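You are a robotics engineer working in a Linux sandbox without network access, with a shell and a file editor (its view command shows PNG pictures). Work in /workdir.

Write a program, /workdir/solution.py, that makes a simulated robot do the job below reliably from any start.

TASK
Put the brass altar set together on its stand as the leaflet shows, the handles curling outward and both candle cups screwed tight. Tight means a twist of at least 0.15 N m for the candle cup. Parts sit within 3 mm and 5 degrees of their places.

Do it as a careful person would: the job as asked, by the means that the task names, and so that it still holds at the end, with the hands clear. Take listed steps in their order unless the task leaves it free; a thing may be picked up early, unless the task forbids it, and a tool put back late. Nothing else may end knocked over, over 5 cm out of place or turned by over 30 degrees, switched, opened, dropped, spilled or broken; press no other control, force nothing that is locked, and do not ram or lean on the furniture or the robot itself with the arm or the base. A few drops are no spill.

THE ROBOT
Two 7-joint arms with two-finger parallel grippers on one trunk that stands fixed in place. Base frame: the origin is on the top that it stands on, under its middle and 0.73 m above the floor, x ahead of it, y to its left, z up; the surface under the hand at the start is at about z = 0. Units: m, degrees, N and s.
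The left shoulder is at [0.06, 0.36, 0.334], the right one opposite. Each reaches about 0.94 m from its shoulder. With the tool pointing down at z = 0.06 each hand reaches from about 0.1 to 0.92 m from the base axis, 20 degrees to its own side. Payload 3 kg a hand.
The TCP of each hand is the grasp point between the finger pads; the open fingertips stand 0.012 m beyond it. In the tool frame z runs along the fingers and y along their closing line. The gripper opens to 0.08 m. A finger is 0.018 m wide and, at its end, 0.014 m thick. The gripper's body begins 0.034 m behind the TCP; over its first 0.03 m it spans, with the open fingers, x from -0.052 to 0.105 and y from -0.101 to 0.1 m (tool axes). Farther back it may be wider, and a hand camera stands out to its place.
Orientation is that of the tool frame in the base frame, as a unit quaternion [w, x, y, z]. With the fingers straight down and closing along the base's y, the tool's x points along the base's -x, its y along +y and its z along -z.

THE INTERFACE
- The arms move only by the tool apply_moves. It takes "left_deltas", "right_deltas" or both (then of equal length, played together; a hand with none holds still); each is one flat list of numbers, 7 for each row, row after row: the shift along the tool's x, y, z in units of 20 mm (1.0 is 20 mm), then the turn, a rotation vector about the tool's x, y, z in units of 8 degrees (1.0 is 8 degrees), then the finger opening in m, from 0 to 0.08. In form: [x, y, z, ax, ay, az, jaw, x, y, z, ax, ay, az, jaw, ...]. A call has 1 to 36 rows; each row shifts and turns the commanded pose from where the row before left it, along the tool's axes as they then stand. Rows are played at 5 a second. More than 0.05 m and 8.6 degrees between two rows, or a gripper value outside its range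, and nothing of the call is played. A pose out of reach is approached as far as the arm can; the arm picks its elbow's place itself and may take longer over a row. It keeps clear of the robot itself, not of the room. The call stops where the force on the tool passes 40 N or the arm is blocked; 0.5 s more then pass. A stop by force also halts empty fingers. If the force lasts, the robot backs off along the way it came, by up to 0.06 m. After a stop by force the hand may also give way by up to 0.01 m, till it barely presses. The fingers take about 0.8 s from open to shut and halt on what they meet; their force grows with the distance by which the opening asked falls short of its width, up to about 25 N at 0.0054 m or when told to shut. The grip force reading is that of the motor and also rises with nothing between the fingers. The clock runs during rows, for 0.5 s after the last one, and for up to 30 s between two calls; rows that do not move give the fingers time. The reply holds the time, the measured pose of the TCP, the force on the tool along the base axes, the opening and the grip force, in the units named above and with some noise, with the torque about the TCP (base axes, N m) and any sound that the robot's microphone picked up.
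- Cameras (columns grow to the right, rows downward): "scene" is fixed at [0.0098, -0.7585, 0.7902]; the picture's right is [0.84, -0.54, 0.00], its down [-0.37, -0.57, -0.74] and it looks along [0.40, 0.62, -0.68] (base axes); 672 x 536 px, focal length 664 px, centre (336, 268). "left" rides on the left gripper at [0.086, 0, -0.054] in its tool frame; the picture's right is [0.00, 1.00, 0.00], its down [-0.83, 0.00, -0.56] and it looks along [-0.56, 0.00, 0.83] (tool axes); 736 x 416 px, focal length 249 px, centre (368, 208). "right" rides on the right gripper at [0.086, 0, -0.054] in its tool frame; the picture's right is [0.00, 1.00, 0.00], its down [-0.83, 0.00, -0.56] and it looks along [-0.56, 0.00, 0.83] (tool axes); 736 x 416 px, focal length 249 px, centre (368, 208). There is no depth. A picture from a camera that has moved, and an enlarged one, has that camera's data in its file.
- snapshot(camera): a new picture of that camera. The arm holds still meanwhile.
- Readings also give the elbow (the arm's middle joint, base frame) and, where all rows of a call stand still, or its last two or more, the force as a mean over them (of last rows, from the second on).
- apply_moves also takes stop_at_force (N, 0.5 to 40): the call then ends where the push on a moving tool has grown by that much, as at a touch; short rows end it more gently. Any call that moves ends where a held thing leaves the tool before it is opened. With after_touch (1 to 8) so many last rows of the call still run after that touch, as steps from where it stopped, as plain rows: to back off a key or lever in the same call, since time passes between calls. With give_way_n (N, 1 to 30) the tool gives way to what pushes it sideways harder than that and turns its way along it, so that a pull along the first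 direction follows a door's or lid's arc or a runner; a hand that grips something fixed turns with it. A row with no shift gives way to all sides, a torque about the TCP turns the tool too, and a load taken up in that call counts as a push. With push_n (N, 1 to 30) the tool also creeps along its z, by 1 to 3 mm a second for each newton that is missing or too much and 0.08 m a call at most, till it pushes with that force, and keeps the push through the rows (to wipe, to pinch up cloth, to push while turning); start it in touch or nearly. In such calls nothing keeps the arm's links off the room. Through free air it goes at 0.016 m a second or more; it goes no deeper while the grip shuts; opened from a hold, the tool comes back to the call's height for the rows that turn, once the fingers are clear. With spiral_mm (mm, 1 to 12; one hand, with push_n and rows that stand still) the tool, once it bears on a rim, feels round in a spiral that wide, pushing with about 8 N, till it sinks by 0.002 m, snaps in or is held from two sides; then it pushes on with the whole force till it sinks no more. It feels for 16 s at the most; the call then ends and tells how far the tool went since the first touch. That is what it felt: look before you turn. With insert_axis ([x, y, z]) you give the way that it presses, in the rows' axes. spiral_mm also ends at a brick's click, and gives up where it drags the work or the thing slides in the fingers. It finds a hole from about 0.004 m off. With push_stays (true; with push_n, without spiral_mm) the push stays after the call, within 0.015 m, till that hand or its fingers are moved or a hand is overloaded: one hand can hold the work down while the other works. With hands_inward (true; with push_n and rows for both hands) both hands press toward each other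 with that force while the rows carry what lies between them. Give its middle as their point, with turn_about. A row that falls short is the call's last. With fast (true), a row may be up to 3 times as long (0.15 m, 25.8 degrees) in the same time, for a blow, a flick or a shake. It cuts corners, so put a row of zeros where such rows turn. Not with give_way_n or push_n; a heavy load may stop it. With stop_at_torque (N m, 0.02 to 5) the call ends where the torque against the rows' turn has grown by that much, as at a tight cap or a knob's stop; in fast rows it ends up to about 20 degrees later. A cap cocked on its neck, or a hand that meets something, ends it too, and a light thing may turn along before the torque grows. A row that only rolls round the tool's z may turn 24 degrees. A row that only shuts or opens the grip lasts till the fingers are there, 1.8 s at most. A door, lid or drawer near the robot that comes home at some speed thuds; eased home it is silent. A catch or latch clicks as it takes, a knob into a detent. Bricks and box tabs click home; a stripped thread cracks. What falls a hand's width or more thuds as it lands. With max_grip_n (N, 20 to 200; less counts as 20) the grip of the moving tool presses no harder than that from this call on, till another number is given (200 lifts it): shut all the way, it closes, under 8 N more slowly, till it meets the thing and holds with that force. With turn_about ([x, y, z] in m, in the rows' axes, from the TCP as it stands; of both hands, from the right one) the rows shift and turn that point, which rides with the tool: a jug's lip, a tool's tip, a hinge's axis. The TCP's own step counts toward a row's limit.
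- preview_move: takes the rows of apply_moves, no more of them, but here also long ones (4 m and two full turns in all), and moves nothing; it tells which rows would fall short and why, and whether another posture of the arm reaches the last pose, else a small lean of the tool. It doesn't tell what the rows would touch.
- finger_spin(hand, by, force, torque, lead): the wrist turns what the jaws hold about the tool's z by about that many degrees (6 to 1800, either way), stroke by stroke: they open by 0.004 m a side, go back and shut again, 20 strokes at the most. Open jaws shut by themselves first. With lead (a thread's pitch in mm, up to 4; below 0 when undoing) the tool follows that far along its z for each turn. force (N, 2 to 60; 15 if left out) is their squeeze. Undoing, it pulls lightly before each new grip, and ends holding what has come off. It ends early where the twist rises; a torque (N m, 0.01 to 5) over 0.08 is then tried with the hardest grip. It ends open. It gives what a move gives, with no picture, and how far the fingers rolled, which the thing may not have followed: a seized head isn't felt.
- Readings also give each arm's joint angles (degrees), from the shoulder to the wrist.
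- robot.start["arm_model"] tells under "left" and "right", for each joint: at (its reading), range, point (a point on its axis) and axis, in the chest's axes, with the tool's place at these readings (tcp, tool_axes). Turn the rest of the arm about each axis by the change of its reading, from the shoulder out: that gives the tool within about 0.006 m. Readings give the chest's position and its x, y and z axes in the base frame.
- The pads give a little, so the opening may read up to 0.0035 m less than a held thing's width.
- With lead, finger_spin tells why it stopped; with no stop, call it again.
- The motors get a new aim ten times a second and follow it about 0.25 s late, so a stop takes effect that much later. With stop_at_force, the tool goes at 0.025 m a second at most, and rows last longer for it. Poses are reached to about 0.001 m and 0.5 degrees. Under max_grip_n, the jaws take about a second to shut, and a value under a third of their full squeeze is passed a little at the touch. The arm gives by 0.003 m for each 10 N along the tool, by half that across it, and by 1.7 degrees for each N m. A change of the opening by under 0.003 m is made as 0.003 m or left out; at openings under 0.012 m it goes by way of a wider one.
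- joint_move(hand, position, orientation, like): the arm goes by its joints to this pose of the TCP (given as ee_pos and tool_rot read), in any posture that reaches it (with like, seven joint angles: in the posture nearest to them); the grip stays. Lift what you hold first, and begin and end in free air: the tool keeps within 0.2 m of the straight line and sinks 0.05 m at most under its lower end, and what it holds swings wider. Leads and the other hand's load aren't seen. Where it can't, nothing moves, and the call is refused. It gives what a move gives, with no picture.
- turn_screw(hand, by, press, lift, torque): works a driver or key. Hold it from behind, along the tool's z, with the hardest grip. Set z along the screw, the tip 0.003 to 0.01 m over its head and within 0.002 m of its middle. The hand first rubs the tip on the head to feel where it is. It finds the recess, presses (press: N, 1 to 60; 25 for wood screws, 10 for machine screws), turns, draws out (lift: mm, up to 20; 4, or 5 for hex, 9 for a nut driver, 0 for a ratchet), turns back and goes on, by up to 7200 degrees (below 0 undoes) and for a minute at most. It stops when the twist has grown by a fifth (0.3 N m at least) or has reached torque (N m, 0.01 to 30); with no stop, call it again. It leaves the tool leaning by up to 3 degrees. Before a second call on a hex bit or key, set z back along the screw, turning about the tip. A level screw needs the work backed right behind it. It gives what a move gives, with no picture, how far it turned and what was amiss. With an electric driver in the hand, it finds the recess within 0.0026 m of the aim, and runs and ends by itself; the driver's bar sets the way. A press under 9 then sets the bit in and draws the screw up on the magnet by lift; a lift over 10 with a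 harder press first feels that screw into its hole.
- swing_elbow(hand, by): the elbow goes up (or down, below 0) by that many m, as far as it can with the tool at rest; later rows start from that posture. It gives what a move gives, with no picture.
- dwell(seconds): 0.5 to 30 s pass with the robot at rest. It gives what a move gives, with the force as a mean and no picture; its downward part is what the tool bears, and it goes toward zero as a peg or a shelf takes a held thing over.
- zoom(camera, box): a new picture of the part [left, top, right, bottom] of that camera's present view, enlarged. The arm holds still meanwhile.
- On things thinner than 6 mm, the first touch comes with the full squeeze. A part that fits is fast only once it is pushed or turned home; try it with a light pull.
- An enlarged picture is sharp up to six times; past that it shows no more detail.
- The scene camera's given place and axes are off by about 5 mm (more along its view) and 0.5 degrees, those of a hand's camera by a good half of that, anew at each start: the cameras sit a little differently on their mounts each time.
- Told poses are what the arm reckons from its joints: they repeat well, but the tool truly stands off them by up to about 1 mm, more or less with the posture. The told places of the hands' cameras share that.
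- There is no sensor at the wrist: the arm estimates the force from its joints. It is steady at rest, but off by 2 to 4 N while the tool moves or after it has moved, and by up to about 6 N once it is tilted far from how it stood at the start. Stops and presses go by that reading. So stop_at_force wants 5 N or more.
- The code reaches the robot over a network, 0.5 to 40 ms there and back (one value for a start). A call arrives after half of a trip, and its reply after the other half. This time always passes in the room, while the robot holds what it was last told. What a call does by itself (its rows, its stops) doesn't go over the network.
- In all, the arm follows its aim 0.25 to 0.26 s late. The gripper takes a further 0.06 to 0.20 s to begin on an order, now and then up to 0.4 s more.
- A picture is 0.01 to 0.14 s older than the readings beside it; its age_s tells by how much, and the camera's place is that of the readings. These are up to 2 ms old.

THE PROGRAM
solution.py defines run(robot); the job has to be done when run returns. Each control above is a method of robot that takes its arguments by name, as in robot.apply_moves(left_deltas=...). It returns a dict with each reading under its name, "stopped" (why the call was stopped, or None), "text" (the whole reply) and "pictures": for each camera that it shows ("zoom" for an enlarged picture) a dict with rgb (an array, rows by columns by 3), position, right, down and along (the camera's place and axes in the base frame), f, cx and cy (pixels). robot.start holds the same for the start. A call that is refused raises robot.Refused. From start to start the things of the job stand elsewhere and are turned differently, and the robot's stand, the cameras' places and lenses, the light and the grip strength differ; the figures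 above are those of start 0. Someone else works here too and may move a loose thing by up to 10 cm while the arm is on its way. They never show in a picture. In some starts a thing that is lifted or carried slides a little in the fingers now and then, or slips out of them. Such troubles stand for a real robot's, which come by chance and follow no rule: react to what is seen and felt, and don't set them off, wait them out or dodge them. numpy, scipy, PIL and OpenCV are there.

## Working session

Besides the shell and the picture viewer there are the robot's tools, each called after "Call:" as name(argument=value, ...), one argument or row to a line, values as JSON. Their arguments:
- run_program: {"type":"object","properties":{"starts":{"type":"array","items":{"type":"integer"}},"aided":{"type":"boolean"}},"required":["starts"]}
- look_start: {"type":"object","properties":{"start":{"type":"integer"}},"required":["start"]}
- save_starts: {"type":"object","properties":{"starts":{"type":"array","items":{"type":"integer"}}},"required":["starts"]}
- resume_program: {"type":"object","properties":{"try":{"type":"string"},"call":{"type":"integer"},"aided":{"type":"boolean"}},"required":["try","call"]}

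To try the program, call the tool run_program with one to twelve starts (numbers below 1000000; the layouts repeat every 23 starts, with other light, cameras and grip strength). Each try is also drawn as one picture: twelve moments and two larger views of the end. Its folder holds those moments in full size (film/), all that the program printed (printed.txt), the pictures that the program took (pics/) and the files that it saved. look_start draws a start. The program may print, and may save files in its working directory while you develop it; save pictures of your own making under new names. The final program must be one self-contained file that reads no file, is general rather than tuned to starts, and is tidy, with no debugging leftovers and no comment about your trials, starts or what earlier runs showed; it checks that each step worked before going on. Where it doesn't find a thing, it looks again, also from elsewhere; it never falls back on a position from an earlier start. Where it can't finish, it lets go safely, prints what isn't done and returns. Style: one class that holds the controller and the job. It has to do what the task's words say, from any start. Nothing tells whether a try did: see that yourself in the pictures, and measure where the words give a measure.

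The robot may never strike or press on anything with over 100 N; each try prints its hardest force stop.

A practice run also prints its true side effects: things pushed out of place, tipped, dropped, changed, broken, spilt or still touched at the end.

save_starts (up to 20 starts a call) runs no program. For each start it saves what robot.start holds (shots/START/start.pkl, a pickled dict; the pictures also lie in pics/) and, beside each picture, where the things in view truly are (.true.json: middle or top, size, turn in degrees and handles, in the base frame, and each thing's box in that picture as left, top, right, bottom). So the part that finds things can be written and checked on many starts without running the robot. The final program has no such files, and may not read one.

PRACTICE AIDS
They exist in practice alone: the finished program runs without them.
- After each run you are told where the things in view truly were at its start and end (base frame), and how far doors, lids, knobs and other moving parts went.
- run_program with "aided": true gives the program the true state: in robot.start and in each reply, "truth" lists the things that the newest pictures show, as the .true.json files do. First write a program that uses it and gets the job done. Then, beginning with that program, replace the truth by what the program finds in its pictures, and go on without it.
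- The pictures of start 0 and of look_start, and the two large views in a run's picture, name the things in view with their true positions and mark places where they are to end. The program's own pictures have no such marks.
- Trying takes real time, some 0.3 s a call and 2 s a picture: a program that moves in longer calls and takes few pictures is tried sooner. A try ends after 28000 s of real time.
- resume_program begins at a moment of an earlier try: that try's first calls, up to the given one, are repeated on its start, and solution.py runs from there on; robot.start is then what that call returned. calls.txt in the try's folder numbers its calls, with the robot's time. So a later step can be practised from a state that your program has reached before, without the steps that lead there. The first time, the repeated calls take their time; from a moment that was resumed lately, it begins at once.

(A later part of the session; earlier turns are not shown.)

View /workdir/pics/m1.png

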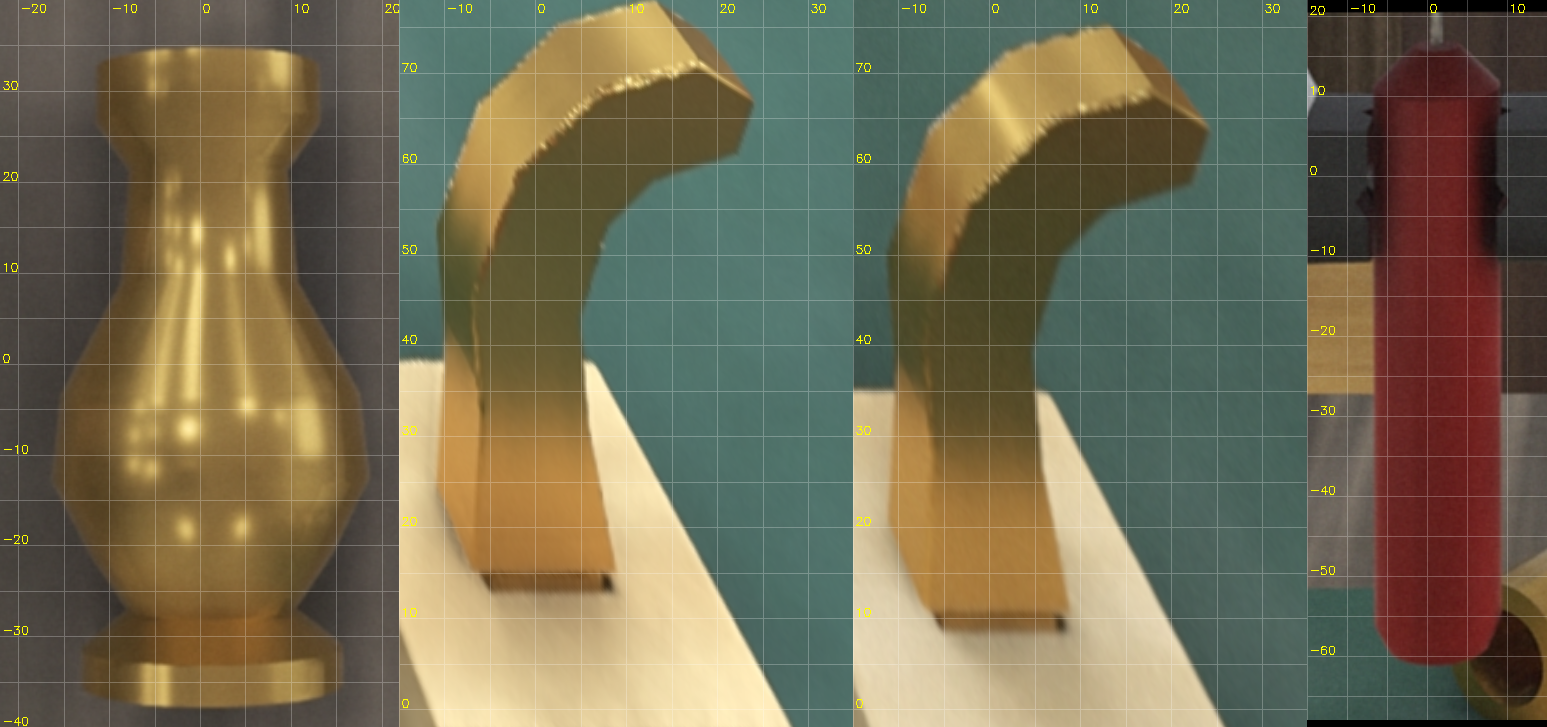

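```bash
cd /workdir && ls && cat build.sh && cat src/10_head.py src/20_shapes.py src/30_arm.py
```

```text
__pycache__
build.sh
dev
pics
runs
shots
solution.py
src
start0
tools
#!/bin/bash
cd /workdir
if [ -n "$1" ]; then cat $(ls src/*.py | grep -v 99_) dev/common.py "$@" > solution.py; else cat src/*.py > solution.py; fi
python3 -m py_compile solution.py
"""Assembles the brass altar set on its stand with two arms and their hand cameras."""
import cv2
import numpy as np
from scipy import ndimage
from scipy.spatial.transform import Rotation

X, Y, Z = np.eye(3)
HANDS = ("left", "right")
OPEN = 0.08


# ---------------------------------------------------------------- geometry
# A pose is a 4 x 4 matrix. Lengths are in m and angles in degrees.

def unit(v):
    v = np.asarray(v, float)
    return v / np.linalg.norm(v, axis=-1, keepdims=True)


def turn(axis, degrees):
    """The pose that turns about an axis through the origin."""
    pose = np.eye(4)
    pose[:3, :3] = Rotation.from_rotvec(unit(axis) * np.radians(degrees)).as_matrix()
    return pose


def shift(x, y=None, z=None):
    pose = np.eye(4)
    pose[:3, 3] = x if y is None else (x, y, z)
    return pose


def nudge(step):
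    """The pose of a small step: a shift, then a rotation vector in radians."""
    pose = shift(step[:3])
    pose[:3, :3] = Rotation.from_rotvec(step[3:6]).as_matrix()
    return pose


def inverse(pose):
    return np.linalg.inv(pose)


def carry(pose, points):
    """Points moved by one pose, or by each of a stack of poses."""
    return points @ np.swapaxes(pose[..., :3, :3], -1, -2) + pose[..., None, :3, 3]


def apart(a, b):
    """The distance and the angle between two poses."""
    cosine = (np.trace(a[:3, :3].T @ b[:3, :3]) - 1) / 2
    return np.linalg.norm(a[:3, 3] - b[:3, 3]), np.degrees(np.arccos(np.clip(cosine, -1, 1)))


def lean(pose):
    """The angle between a pose's z and the vertical."""
    return np.degrees(np.arccos(np.clip(pose[2, 2], -1, 1)))


def heading(v):
    return np.degrees(np.arctan2(v[1], v[0]))


DOWN = turn(Y, 180)
MOUNT = np.array([[0, -0.8262, -0.5634, 0.086], [1, 0, 0, 0], [0, -0.5634, 0.8262, -0.054], [0, 0, 0, 1]])
MOUNT[:3, :3] = Rotation.from_matrix(MOUNT[:3, :3]).as_matrix()


def hand_balls(opening):
    """Balls (x, y, z, radius) that fill the hand, in the tool frame; the fingers' come first."""
    balls = []
    for side in (-1, 1):
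        inner = opening / 2
        balls += [(x, side * (inner + y), z, 0.004) for x in (-0.0055, 0.0055) for y in (0.004, 0.0105)
                  for z in (-0.002, 0.0085)]
        balls += [(x, side * (inner + y), z, 0.007) for x in (-0.004, 0.004)
                  for y, z in ((0.013, -0.012), (0.018, -0.021), (0.019, -0.031))]
    balls += [(x, y, -0.042, 0.007) for x in (-0.013, 0.013) for y in np.linspace(-0.094, 0.094, 15)]
    balls += [(0, y, -0.058, 0.023) for y in np.linspace(-0.081, 0.081, 9)]
    balls += [(0, y, -0.088, 0.031) for y in np.linspace(-0.075, 0.075, 6)]
    balls += [(-0.047, y, z, 0.007) for y in (-0.015, 0, 0.015) for z in (-0.051, -0.078)]
    balls += [(-0.04, 0, -0.064, 0.017), (0.094, 0, -0.066, 0.018), (0.065, 0, -0.08, 0.01), (0.045, 0, -0.088, 0.01)]
    balls += [(0.096, y, -0.053, 0.005) for y in (-0.009, 0.009)]
    balls += [(0, 0, -0.14, 0.052), (0, 0.058, -0.13, 0.036), (0, -0.085, -0.112, 0.024), (0, 0, -0.19, 0.055),
              (0, 0, -0.23, 0.055)]
    return np.array(balls)


FINGER_BALLS = 28
BULK = {}
BALLS = {}


class Unfinished(Exception):
    """A step did not work."""


class AltarSet:
    """The controller of the two arms and the job that they do."""

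    def __init__(self, robot):
        self.robot = robot
        self.state = robot.start
        self.jaw = {hand: OPEN for hand in HANDS}
        self.bias = {hand: np.zeros(3) for hand in HANDS}
        self.mount = {hand: MOUNT.copy() for hand in HANDS}
        self.load = {hand: None for hand in HANDS}
        self.rng = np.random.default_rng(0)
        self.room = []
        self.things = []
        self.arms = {}
        for hand in HANDS:
            model = robot.start["arm_model"][hand]
            chest = np.array(robot.start["chest position"])
            tool = shift(chest + model["tcp"])
            tool[:3, :3] = Rotation.from_matrix(np.transpose(model["tool_axes"])).as_matrix()
            self.arms[hand] = dict(at=np.array(model["at"]), limits=np.array(model["range"]).T, tool=tool,
                                   points=chest + model["point"], axes=unit(model["axis"]))

    # ------------------------------------------------------------ kinematics

    def forward(self, hand, joints):
        """Tool poses, joint points and joint axes for a stack of postures."""
        arm = self.arms[hand]
        angles = np.radians(np.atleast_2d(joints) - arm["at"])
        pose = np.tile(np.eye(4), (len(angles), 1, 1))
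        link = pose.copy()
        points, axes = np.zeros((2, len(angles), 7, 3))
        for i, (point, axis) in enumerate(zip(arm["points"], arm["axes"])):
            points[:, i] = pose[:, :3, :3] @ point + pose[:, :3, 3]
            axes[:, i] = pose[:, :3, :3] @ axis
            cross = np.cross(np.eye(3), axis)
            angle = angles[:, i, None, None]
            link[:, :3, :3] = np.eye(3) + np.sin(angle) * cross + (1 - np.cos(angle)) * (cross @ cross)
            link[:, :3, 3] = point - link[:, :3, :3] @ point
            pose = pose @ link
        return pose @ arm["tool"], points, axes

    def solve(self, hand, goals, joints, relax=0.0, rounds=30):
        """Postures near the given ones that reach the goals, and which of them do."""
        low, high = self.arms[hand]["limits"]
        joints = np.array(joints, float)
        for i in range(rounds + 1):
            tool, points, axes = self.forward(hand, joints)
            spin = Rotation.from_matrix(goals[:, :3, :3] @ np.swapaxes(tool[:, :3, :3], 1, 2)).as_rotvec()
            error = np.c_[goals[:, :3, 3] - tool[:, :3, 3], 0.3 * spin]
            if i == rounds:
                return joints, np.linalg.norm(error, axis=1) < 5e-4
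            across = np.concatenate([np.cross(axes, tool[:, None, :3, 3] - points), 0.3 * axes], 2)
            jacobian = np.swapaxes(across, 1, 2)
            wish = np.zeros_like(joints)
            if relax and i < rounds - 6:
                wish = np.clip(low + 30 - joints, 0, 30) - np.clip(joints - high + 30, 0, 30)
                wish[:, [2, 4]] -= joints[:, [2, 4]] * (0.25, 0.1)
                wish = np.radians(relax * wish)
            rest = error - (jacobian @ wish[..., None])[..., 0]
            step = wish + (across @ np.linalg.solve(jacobian @ across + 2e-4 * np.eye(6), rest[..., None]))[..., 0]
            step /= np.maximum(1, np.abs(step).max(1, keepdims=True) / 0.45)
            joints = np.clip(joints + np.degrees(step), low + 2, high - 2)

    def strain(self, hand, joints):
        """How awkward postures are: near a limit, folded, stretched or with the elbow far to the side."""
        low, high = self.arms[hand]["limits"]
        room = np.minimum(joints - low, high - joints)
        cost = (np.clip(1 - room / 25, 0, 1) ** 2).sum(-1) * 3 + np.clip((45 - joints[..., 3]) / 20, 0, 5) ** 2
        cost += (joints[..., 2] / 100) ** 2 + (joints[..., 4] / 150) ** 2
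        return np.where(room.min(-1) < 5, np.inf, cost)

    def postures(self, hand, goals):
        """Several postures for each goal, with the number of the goal that each belongs to."""
        arm = self.arms[hand]
        low, high = arm["limits"]
        offset = goals[:, :3, 3] - 0.2 * goals[:, :3, 2] - arm["points"][0]
        bearing = np.degrees(np.arctan2(offset[:, 1], offset[:, 0])) * arm["axes"][0, 2]
        seeds = np.array([(0, 0, 0, 135, 0, 45, 0), (45, 10, -45, 135, 60, 60, 0), (-45, 10, 45, 135, -60, 60, 0),
                          (45, 10, -45, 135, -60, 60, 0), (-45, 10, 45, 135, 60, 60, 0)], float)
        index = np.repeat(np.arange(len(goals)), len(seeds))
        joints = np.tile(seeds, (len(goals), 1))
        joints[:, 0] += bearing[index]
        for _ in range(2):
            tool, _, axes = self.forward(hand, joints)
            rest = np.swapaxes(tool[:, :3, :3], 1, 2) @ goals[index, :3, :3]
            roll = np.degrees(np.arctan2(rest[:, 1, 0] - rest[:, 0, 1], rest[:, 0, 0] + rest[:, 1, 1]))
            start = (low[6] + high[6]) / 2 - 180
            joints[:, 6] = (joints[:, 6] + roll * np.sign((axes[:, 6] * tool[:, :3, 2]).sum(1)) - start) % 360 + start
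            joints, reached = self.solve(hand, goals[index], joints, relax=0.5, rounds=16)
        keep = reached & np.isfinite(self.strain(hand, joints))
        return index[keep], joints[keep]

    # ------------------------------------------------------------ clearance

    def arm_balls(self, hand, joints):
        """Centres and radii of balls that fill the arm from the shoulder to the wrist, and the tool poses."""
        tool, points, axes = self.forward(hand, joints)
        shoulder, upper, elbow, wrist = (points[:, i] for i in (1, 2, 3, 5))
        forearm = axes[:, 4] * ((wrist - elbow) * axes[:, 4]).sum(1, keepdims=True)
        balls = [(shoulder + t * (upper - shoulder), 0.07) for t in (0, 0.3, 0.6, 0.85)]
        balls += [(elbow + s * axes[:, 3], 0.065) for s in (-0.055, 0.055)]
        balls += [(wrist - t * forearm, 0.062) for t in (0.8, 0.6)]
        balls += [(wrist - 0.35 * forearm + s * axes[:, 5], 0.045) for s in (-0.06, 0.06)]
        balls += [(wrist + s * axes[:, 5], 0.058) for s in (-0.065, 0, 0.065)]
        return np.stack([b[0] for b in balls], 1), np.array([b[1] for b in balls]), tool

    def gaps(self, centres, radii, without=()):
        """The least gap between each set of balls and the room with the things in it."""
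        gap = (centres[..., 2] - radii).min(-1)
        flat = centres.reshape(-1, 3)
        low, high = flat.min(0) - 0.14, flat.max(0) + 0.14
        solids = self.room + [(thing["pose"] @ shift(middle), half, is_round)
                              for thing in self.things if thing["pose"] is not None and not thing["held"]
                              and not any(thing is other for other in without)
                              for middle, half, is_round in BULK[thing["kind"]]]
        for pose, half, is_round in solids:
            reach = np.abs(pose[:3, :3]) @ half
            if (pose[:3, 3] - reach > high).any() or (pose[:3, 3] + reach < low).any():
                continue
            local = np.abs((centres - pose[:3, 3]) @ pose[:3, :3])
            x, y, z = local[..., 0], local[..., 1], local[..., 2] - half[2]
            x, y = (np.hypot(x, y) - half[0], -1.0) if is_round else (x - half[0], y - half[1])
            outside = np.sqrt(np.maximum(x, 0) ** 2 + np.maximum(y, 0) ** 2 + np.maximum(z, 0) ** 2)
            inside = np.minimum(np.maximum(np.maximum(x, y), z), 0)
            gap = np.minimum(gap, (outside + inside - radii).min(-1))
        return gap

    def link_gaps(self, hand, joints):
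        """The least gap between the arm and the room, the other arm and the arm's own column."""
        centres, radii, tool = self.arm_balls(hand, joints)
        gap = self.gaps(centres[:, 2:], radii[2:])
        own = hand_balls(OPEN)
        own = own[(own[:, 3] > 0.015) | (np.arange(len(own)) % 7 == 0)]
        ends = np.concatenate([centres[:, 8:], carry(tool, own[:, :3])], 1)
        end_radii = np.r_[radii[8:], own[:, 3]]
        column = ends - centres[:, :1]
        column[..., 2] = np.maximum(column[..., 2], 0)
        gap = np.minimum(gap, (np.linalg.norm(column, axis=-1) - end_radii).min(1) - 0.07)
        upper = np.linalg.norm(ends[:, 5:, None] - centres[:, None, 1:4], axis=-1).min(2) - end_radii[5:] - 0.065
        gap = np.minimum(gap, upper.min(1))
        other = HANDS[hand == "left"]
        theirs, their_radii, their_tool = self.arm_balls(other, self.joints(other))
        theirs = np.r_[theirs[0], carry(their_tool[0], np.array([(0, 0, -0.05), (0, 0, -0.17)])),
                       theirs[0, :1] - 0.15 * Z, theirs[0, :1] - 0.28 * Z]
        their_radii = np.r_[their_radii, 0.125, 0.1, 0.08, 0.11]
        mine = np.concatenate([centres[:, 4:8], ends], 1)
        between = np.linalg.norm(mine[:, :, None] - theirs, axis=-1) - their_radii - np.r_[radii[4:8], end_radii][:, None]
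        return np.minimum(gap, between.min((1, 2)))

    def free_gaps(self, hand, joints):
        """The least gap of the whole arm, the hand and what it holds."""
        balls = hand_balls(self.jaw[hand])
        if self.load[hand] is not None:
            held = self.load[hand]
            body = BALLS[held["kind"]]
            balls = np.r_[balls, np.c_[carry(held["grip"], body[:, :3]), body[:, 3]]]
        tool = self.forward(hand, joints)[0]
        return np.minimum(self.gaps(carry(tool, balls[:, :3]), balls[:, 3]), self.link_gaps(hand, joints))

    # ------------------------------------------------------------ moving

    def call(self, control, **arguments):
        reply = getattr(self.robot, control)(**arguments)
        if "left_ee_pos" in reply:
            self.state = reply
        return reply

    def joints(self, hand):
        return np.array(self.state[hand + "_joint angles"])

    def width(self, hand):
        return self.state[hand + "_grip_width"]

    def force(self, hand):
        return np.array(self.state[hand + "_force"])

    def tool(self, hand):
        """The tool's pose, in the frame in which the hand's camera tells its place."""
        pose = shift(self.state[hand + "_ee_pos"] + self.bias[hand])
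        pose[:3, :3] = Rotation.from_quat(np.roll(self.state[hand + "_tool_rot"], -1)).as_matrix()
        return pose

    def play(self, hand, rows, **options):
        """Plays rows of (shift, rotation vector in radians) in the tool's axes; tells why they stopped."""
        for first in range(0, len(rows), 36):
            flat = [float(v) for row in rows[first:first + 36]
                    for v in (*(row[:3] / 0.02), *(np.degrees(row[3:]) / 8), self.jaw[hand])]
            stopped = self.call("apply_moves", **{hand + "_deltas": flat}, **options)["stopped"]
            if stopped:
                return stopped
        return None

    def slide(self, hand, goal, stride=0.02, start=None, rest=0, **options):
        """Moves the tool along a straight line."""
        move = inverse(self.tool(hand) if start is None else start) @ goal
        spin = Rotation.from_matrix(move[:3, :3]).as_rotvec()
        count = int(max(np.linalg.norm(move[:3, 3]) / stride, np.linalg.norm(spin) / 0.11)) + 1
        rows = [np.r_[Rotation.from_rotvec(-spin * i / count).apply(move[:3, 3]), spin] / count for i in range(count)]
        return self.play(hand, rows + [np.zeros(6)] * rest, **options)

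    def set_jaw(self, hand, opening, **options):
        self.jaw[hand] = float(np.clip(opening, 0, OPEN))
        self.play(hand, [np.zeros(6)], **options)
        return self.width(hand)

    def route(self, hand, goal):
        """Postures that lead from the present one to the goal with nothing in the way, or None."""
        start = self.joints(hand)
        ends = self.free_gaps(hand, np.array([start, goal]))

        def clear(*stations):
            path = np.concatenate([np.linspace(a, b, int(np.abs(b - a).max() / 2.5) + 2)
                                   for a, b in zip(stations, stations[1:])])
            need = np.full(len(path), 0.025)
            for end, gap in zip((start, goal), ends):
                need = np.minimum(need, min(gap, 0.025) - 0.003 + 0.0012 * np.abs(path - end).max(1))
            return all((self.free_gaps(hand, path[i::4]) >= need[i::4]).all() for i in range(min(4, len(path))))

        if clear(start, goal):
            return [goal]
        low, high = self.arms[hand]["limits"]
        pair = np.array([start, goal])
        for rise in (0.05, 0.1, 0.17, 0.25):
            above, reached = self.solve(hand, shift(0, 0, rise) @ self.forward(hand, pair)[0], pair, relax=0.2)
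            for stations in ([above[0]], [above[1]], list(above)):
                if reached.all() and clear(start, *stations, goal):
                    return stations + [goal]
        for attempt in range(120):
            via = np.where(self.rng.random(7) < 0.5, pair.mean(0), pair[self.rng.integers(2)])
            via = np.clip(via + self.rng.normal(0, 10 + attempt / 4, 7) - (0, 15, 0, 15, 0, 0, 0), low + 8, high - 8)
            if self.free_gaps(hand, via)[0] > 0.03 and clear(start, via, goal):
                return [via, goal]
        return None

    def travel(self, hand, goal):
        """Takes the arm to a posture through free air; tells whether it got there."""
        stations = self.route(hand, goal)
        if stations is None:
            return False
        for station in stations:
            start = self.joints(hand)
            count = int((np.abs(station - start) / (35, 30, 35, 30, 45, 45, 90)).max()) + 1
            for joints in np.linspace(start, station, count + 1)[1:]:
                pose = self.forward(hand, joints)[0][0]
                try:
                    reply = self.call("joint_move", hand=hand, position=(pose[:3, 3] - self.bias[hand]).tolist(),
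                                      orientation=np.roll(Rotation.from_matrix(pose[:3, :3]).as_quat(), 1).tolist(),
                                      like=joints.tolist())
                except self.robot.Refused as refusal:
                    self.note("travel refused:", refusal)
                    return False
                if reply["stopped"]:
                    self.note("travel stopped:", reply["stopped"])
                    return False
        return True

    def reach(self, hand, goals, costs=None, margin=0.02):
        """Goes to the easiest of some tool poses in free air; gives its number or None."""
        goals = np.array(goals)
        index, joints = self.postures(hand, goals)
        if not len(index):
            return None
        cost = self.strain(hand, joints) + np.abs(joints - self.joints(hand)).sum(1) / 300
        cost += 0 if costs is None else np.asarray(costs)[index]
        cost[self.free_gaps(hand, joints) < margin] = np.inf
        for i in np.argsort(cost)[:4]:
            if np.isfinite(cost[i]) and self.travel(hand, joints[i]):
                return index[i]
        return None
```

```bash
cd /workdir && cat dev/common.py && for f in tools/*.py; do echo "#### $f"; cat $f; done; ls runs* tries* 2>/dev/null | head -50
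```

```text
import pickle, time, builtins
_out=open('out.txt','w')
def P(*a,**k): builtins.print(*a,**k,file=_out,flush=True)
np.set_printoptions(precision=4,suppress=True,linewidth=200)
def dirn(az,el):
    a,e=np.radians([az,el]); return np.array([np.cos(a)*np.cos(e),np.sin(a)*np.cos(e),-np.sin(e)])
class Dev(AltarSet):
    def __init__(s,robot):
        s.log=[]; s.tag=''; s.truth=robot.start.get('truth'); s.t0=time.time()
        super().__init__(robot)
    def note(s,*a): P('[%.0f %.0f]'%(s.state['time'],time.time()-s.t0),*a)
    def call(s,control,**k):
        r=super().call(control,**k)
        if r.get('pictures'):
            for c,p in r['pictures'].items():
                s.log.append(dict(pic=p,cam=k.get('camera'),tag=s.tag,truth=r.get('truth'),read={a:v for a,v in s.state.items() if a not in('pictures','truth','text')}))
        return r
    def show(s,h,tag=''):
        r=s.state; T=s.tool(h)
        s.note(tag,h,T[:3,3],'z',T[:3,2].round(3),'F',r[h+'_force'],'T',r[h+'_torque'],'w',r[h+'_grip_width'],'g',r[h+'_grasp_force'],'q',s.joints(h).round(0),r['stopped'] or '')
    def true(s,name,side=0):
        c=[t for t in s.truth if name in t['name']]
        c.sort(key=lambda t:-side*t['centre'][1]); return c[0]
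    def zoomat(s,h,Pt,size,tag=''):
        s.tag=tag
        d=carry(inverse(s.tool(h)@MOUNT),np.array([Pt]))[0]
        u=368+248.8*d[0]/d[2]; v=208+248.8*d[1]/d[2]; hh=min(248.8*size/d[2]/2,208); w=hh*736/416
        u=np.clip(u,w,736-w); v=np.clip(v,hh,416-hh)
        return s.call('zoom',camera=h,box=[int(u-w),int(v-hh),int(u+w),int(v+hh)])['pictures']['zoom']
    def snap(s,h,tag=''):
        s.tag=tag; return s.call('snapshot',camera=h)['pictures'][h]
    def aimed(s,Pt,az,el,dist,roll=0):
        d=dirn(az,el); r=dirn(az+90,0); C=shift(np.array(Pt)-d*dist); C[:3,:3]=np.c_[r,np.cross(d,r),d]
        return C@turn(Z,roll)@inverse(MOUNT)
    def true_room(s):
        st=np.array(s.true('rosewood')['centre'])*[1,1,0]
        box=lambda c,h:(shift(np.array(c,float)),np.array(h,float),False)
        s.room=[box(st+[0.04,0,0.006],[.16,.43,.008]),box(st+[0.195,0,0.014],[.005,.43,.014]),box(st+[0,0,.02],[.052,.165,.016]),
                box(st+[0,0.89,0],[.5,.3,.1]),box(st+[0.2,0.94,0],[.2,.3,.3]),box([-0.03,0,0.5],[.06,.06,.6]),
                (shift(st+[0.305,0.005,0.125])@turn(Y,33),np.array([.008,.235,.17]),False),box(st+[.35,0.005,0.08],[.05,.235,.08])]
        for y in(-.125,.125): s.room+=[box(st+[0,y,.1],[.005,.005,.058]),box(st+[0,y,.045],[.03,.03,.018])]
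        for t in s.truth:
            if any(k in t['name'] for k in('cand','cens','pan')):
                r=max(t['size'][:2] if t['tilt']<20 else t['size'])/2
                s.room.append((shift(np.array(t['centre'])),np.array([r,r,t['size'][2]/2 if t['tilt']<20 else t['centre'][2]]),True))
def run(robot):
    b=Dev(robot)
    try: job(b)
    finally: pickle.dump(b.log,open('log.pkl','wb'))
#### tools/lg.py
import pickle,glob,cv2,numpy as np,sys
sys.path.insert(0,'/workdir/tools')
from mont import mont
def load(n=None):
    d=sorted(glob.glob('/workdir/runs/*'))[-1] if n is None else glob.glob('/workdir/runs/%03d_*'%n)[0]
    return pickle.load(open(d+'/log.pkl','rb'))
def img(e):
    im=np.ascontiguousarray(e['pic']['rgb'][...,::-1]); 
    cv2.putText(im,e['tag'],(5,18),0,0.6,(0,255,255),1); return im
if __name__=='__main__':
    L=load()
    mont([img(e) for e in L if 'full' not in e['tag'] and (len(sys.argv)<4 or any(t in e['tag'] for t in sys.argv[3:]))],'/workdir/pics/m1.png',int(sys.argv[1]),float(sys.argv[2]))
#### tools/mont.py
import sys,cv2,numpy as np
def mont(files,out,cols=3,scale=1.0):
    ims=[cv2.imread(f) if isinstance(f,str) else f for f in files]
    ims=[cv2.resize(i,None,fx=scale,fy=scale,interpolation=cv2.INTER_AREA if scale<1 else cv2.INTER_CUBIC) for i in ims]
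    h=max(i.shape[0] for i in ims);w=max(i.shape[1] for i in ims)
    rows=(len(ims)+cols-1)//cols
    M=np.zeros((rows*h,cols*w,3),np.uint8)
    for k,i in enumerate(ims):
        M[k//cols*h:k//cols*h+i.shape[0],k%cols*w:k%cols*w+i.shape[1]]=i
    cv2.imwrite(out,M)
if __name__=='__main__':
    mont(sys.argv[4:],sys.argv[1],int(sys.argv[2]),float(sys.argv[3]))
#### tools/off.py
import sys,pickle,types,os,glob,time
sys.path.insert(0,'/workdir/tools')
from tab import truth
os.chdir('/tmp')
src=''.join(open(f).read() for f in sorted(glob.glob('/workdir/src/*.py')) if '99_' not in f)+open('/workdir/dev/common.py').read()
open('/tmp/offsrc.py','w').write(src)
exec(compile(src,'/tmp/offsrc.py','exec'))
def P(*a,**k): print(*a,**k)
def offline(s):
    d=pickle.load(open(f'/workdir/shots/{s%23}/start.pkl','rb')); d['truth']=[t for t in truth(s%23) if 'size' in t]
    return Dev(types.SimpleNamespace(start=d))
#### tools/ortho.py
import numpy as np,cv2,pickle,sys
sys.path.insert(0,'/workdir/tools')
from mont import mont
def proj(c,P):
    d=P-c['position']; z=d@c['along']
    return np.stack([c['cx']+c['f']*(d@c['right'])/z,c['cy']+c['f']*(d@c['down'])/z],-1),z
def warp(c,O,U,V,w,h):
    "pixel (i,j) -> O+i*U+j*V"
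    i,j=np.meshgrid(np.arange(w),np.arange(h))
    P=np.asarray(O)+i[...,None]*np.asarray(U)+j[...,None]*np.asarray(V)
    uv,z=proj(c,P); uv[z<=0]=-10
    return cv2.remap(np.ascontiguousarray(c['rgb'][...,::-1]),(uv[...,0]-.5).astype('f4'),(uv[...,1]-.5).astype('f4'),cv2.INTER_LINEAR)
def ray(c,u,v):
    d=c['along']+c['right']*(u-c['cx'])/c['f']+c['down']*(v-c['cy'])/c['f']; return d/np.linalg.norm(d)
def tri(L):
    A=sum(np.eye(3)-np.outer(d,d) for o,d in L); b=sum((np.eye(3)-np.outer(d,d))@o for o,d in L)
    p=np.linalg.solve(A,b); return p,[np.linalg.norm(np.cross(p-o,d)) for o,d in L]
def grid(c,O,U,V,ur,vr,k=0.0001,flip=True):
    "picture on plane through O; u right in mm range ur, v up in mm range vr"
    w=int((ur[1]-ur[0])*1e-3/k); h=int((vr[1]-vr[0])*1e-3/k)
    U=np.array(U,float);V=np.array(V,float)
    im=warp(c,np.array(O)+U*ur[0]*1e-3+V*vr[1]*1e-3,U*k,-V*k,w,h)
    ov=im.copy()
    for u in range(int(np.ceil(ur[0]/5))*5,ur[1],5):
        x=int(round((u-ur[0])*1e-3/k)); cv2.line(ov,(x,0),(x,h),(255,255,255),1)
        if u%10==0: cv2.putText(im,str(u),(x+2,12),0,.4,(0,255,255),1);cv2.putText(ov,str(u),(x+2,12),0,.4,(0,255,255),1)
    for v in range(int(np.ceil(vr[0]/5))*5,vr[1],5):
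        y=int(round((vr[1]-v)*1e-3/k)); cv2.line(ov,(0,y),(w,y),(255,255,255),1)
        if v%10==0: cv2.putText(im,str(v),(2,y-2),0,.4,(0,255,255),1);cv2.putText(ov,str(v),(2,y-2),0,.4,(0,255,255),1)
    return cv2.addWeighted(im,.75,ov,.25,0)
def hs(ims,f='/workdir/pics/m1.png'):
    h=max(i.shape[0] for i in ims)
    cv2.imwrite(f,np.hstack([np.pad(i,((0,h-i.shape[0]),(0,0),(0,0))) for i in ims]))
#### tools/tab.py
import json,sys,os
def truth(s):
    seen={}
    for c in ['scene','left','right']:
        for t in json.load(open(f'/workdir/shots/{s}/pics/000_{c}.true.json'))['things']:
            p=t.get('centre') or t.get('top')
            seen[(t['name'],tuple(p) if p else ())]=t
    return [seen[k] for k in sorted(seen)]
if __name__=='__main__':
  for s in sorted(map(int,os.listdir('/workdir/shots'))):
    print('---',s)
    o=[]
    for t in truth(s):
        if 'size' not in t: print(t); continue
        if t['name'] in('red candle','censer handle','felt board'): continue
        o.append('%s %s y%d t%d'%(t['name'].split()[-1],' '.join('%.3f'%v for v in t['centre']),t['yaw'],t['tilt']))
    print(' | '.join(o))
runs:
003_start2
004_start4
005_start2
006_start9
007_start9
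008_start9
009_start0
```

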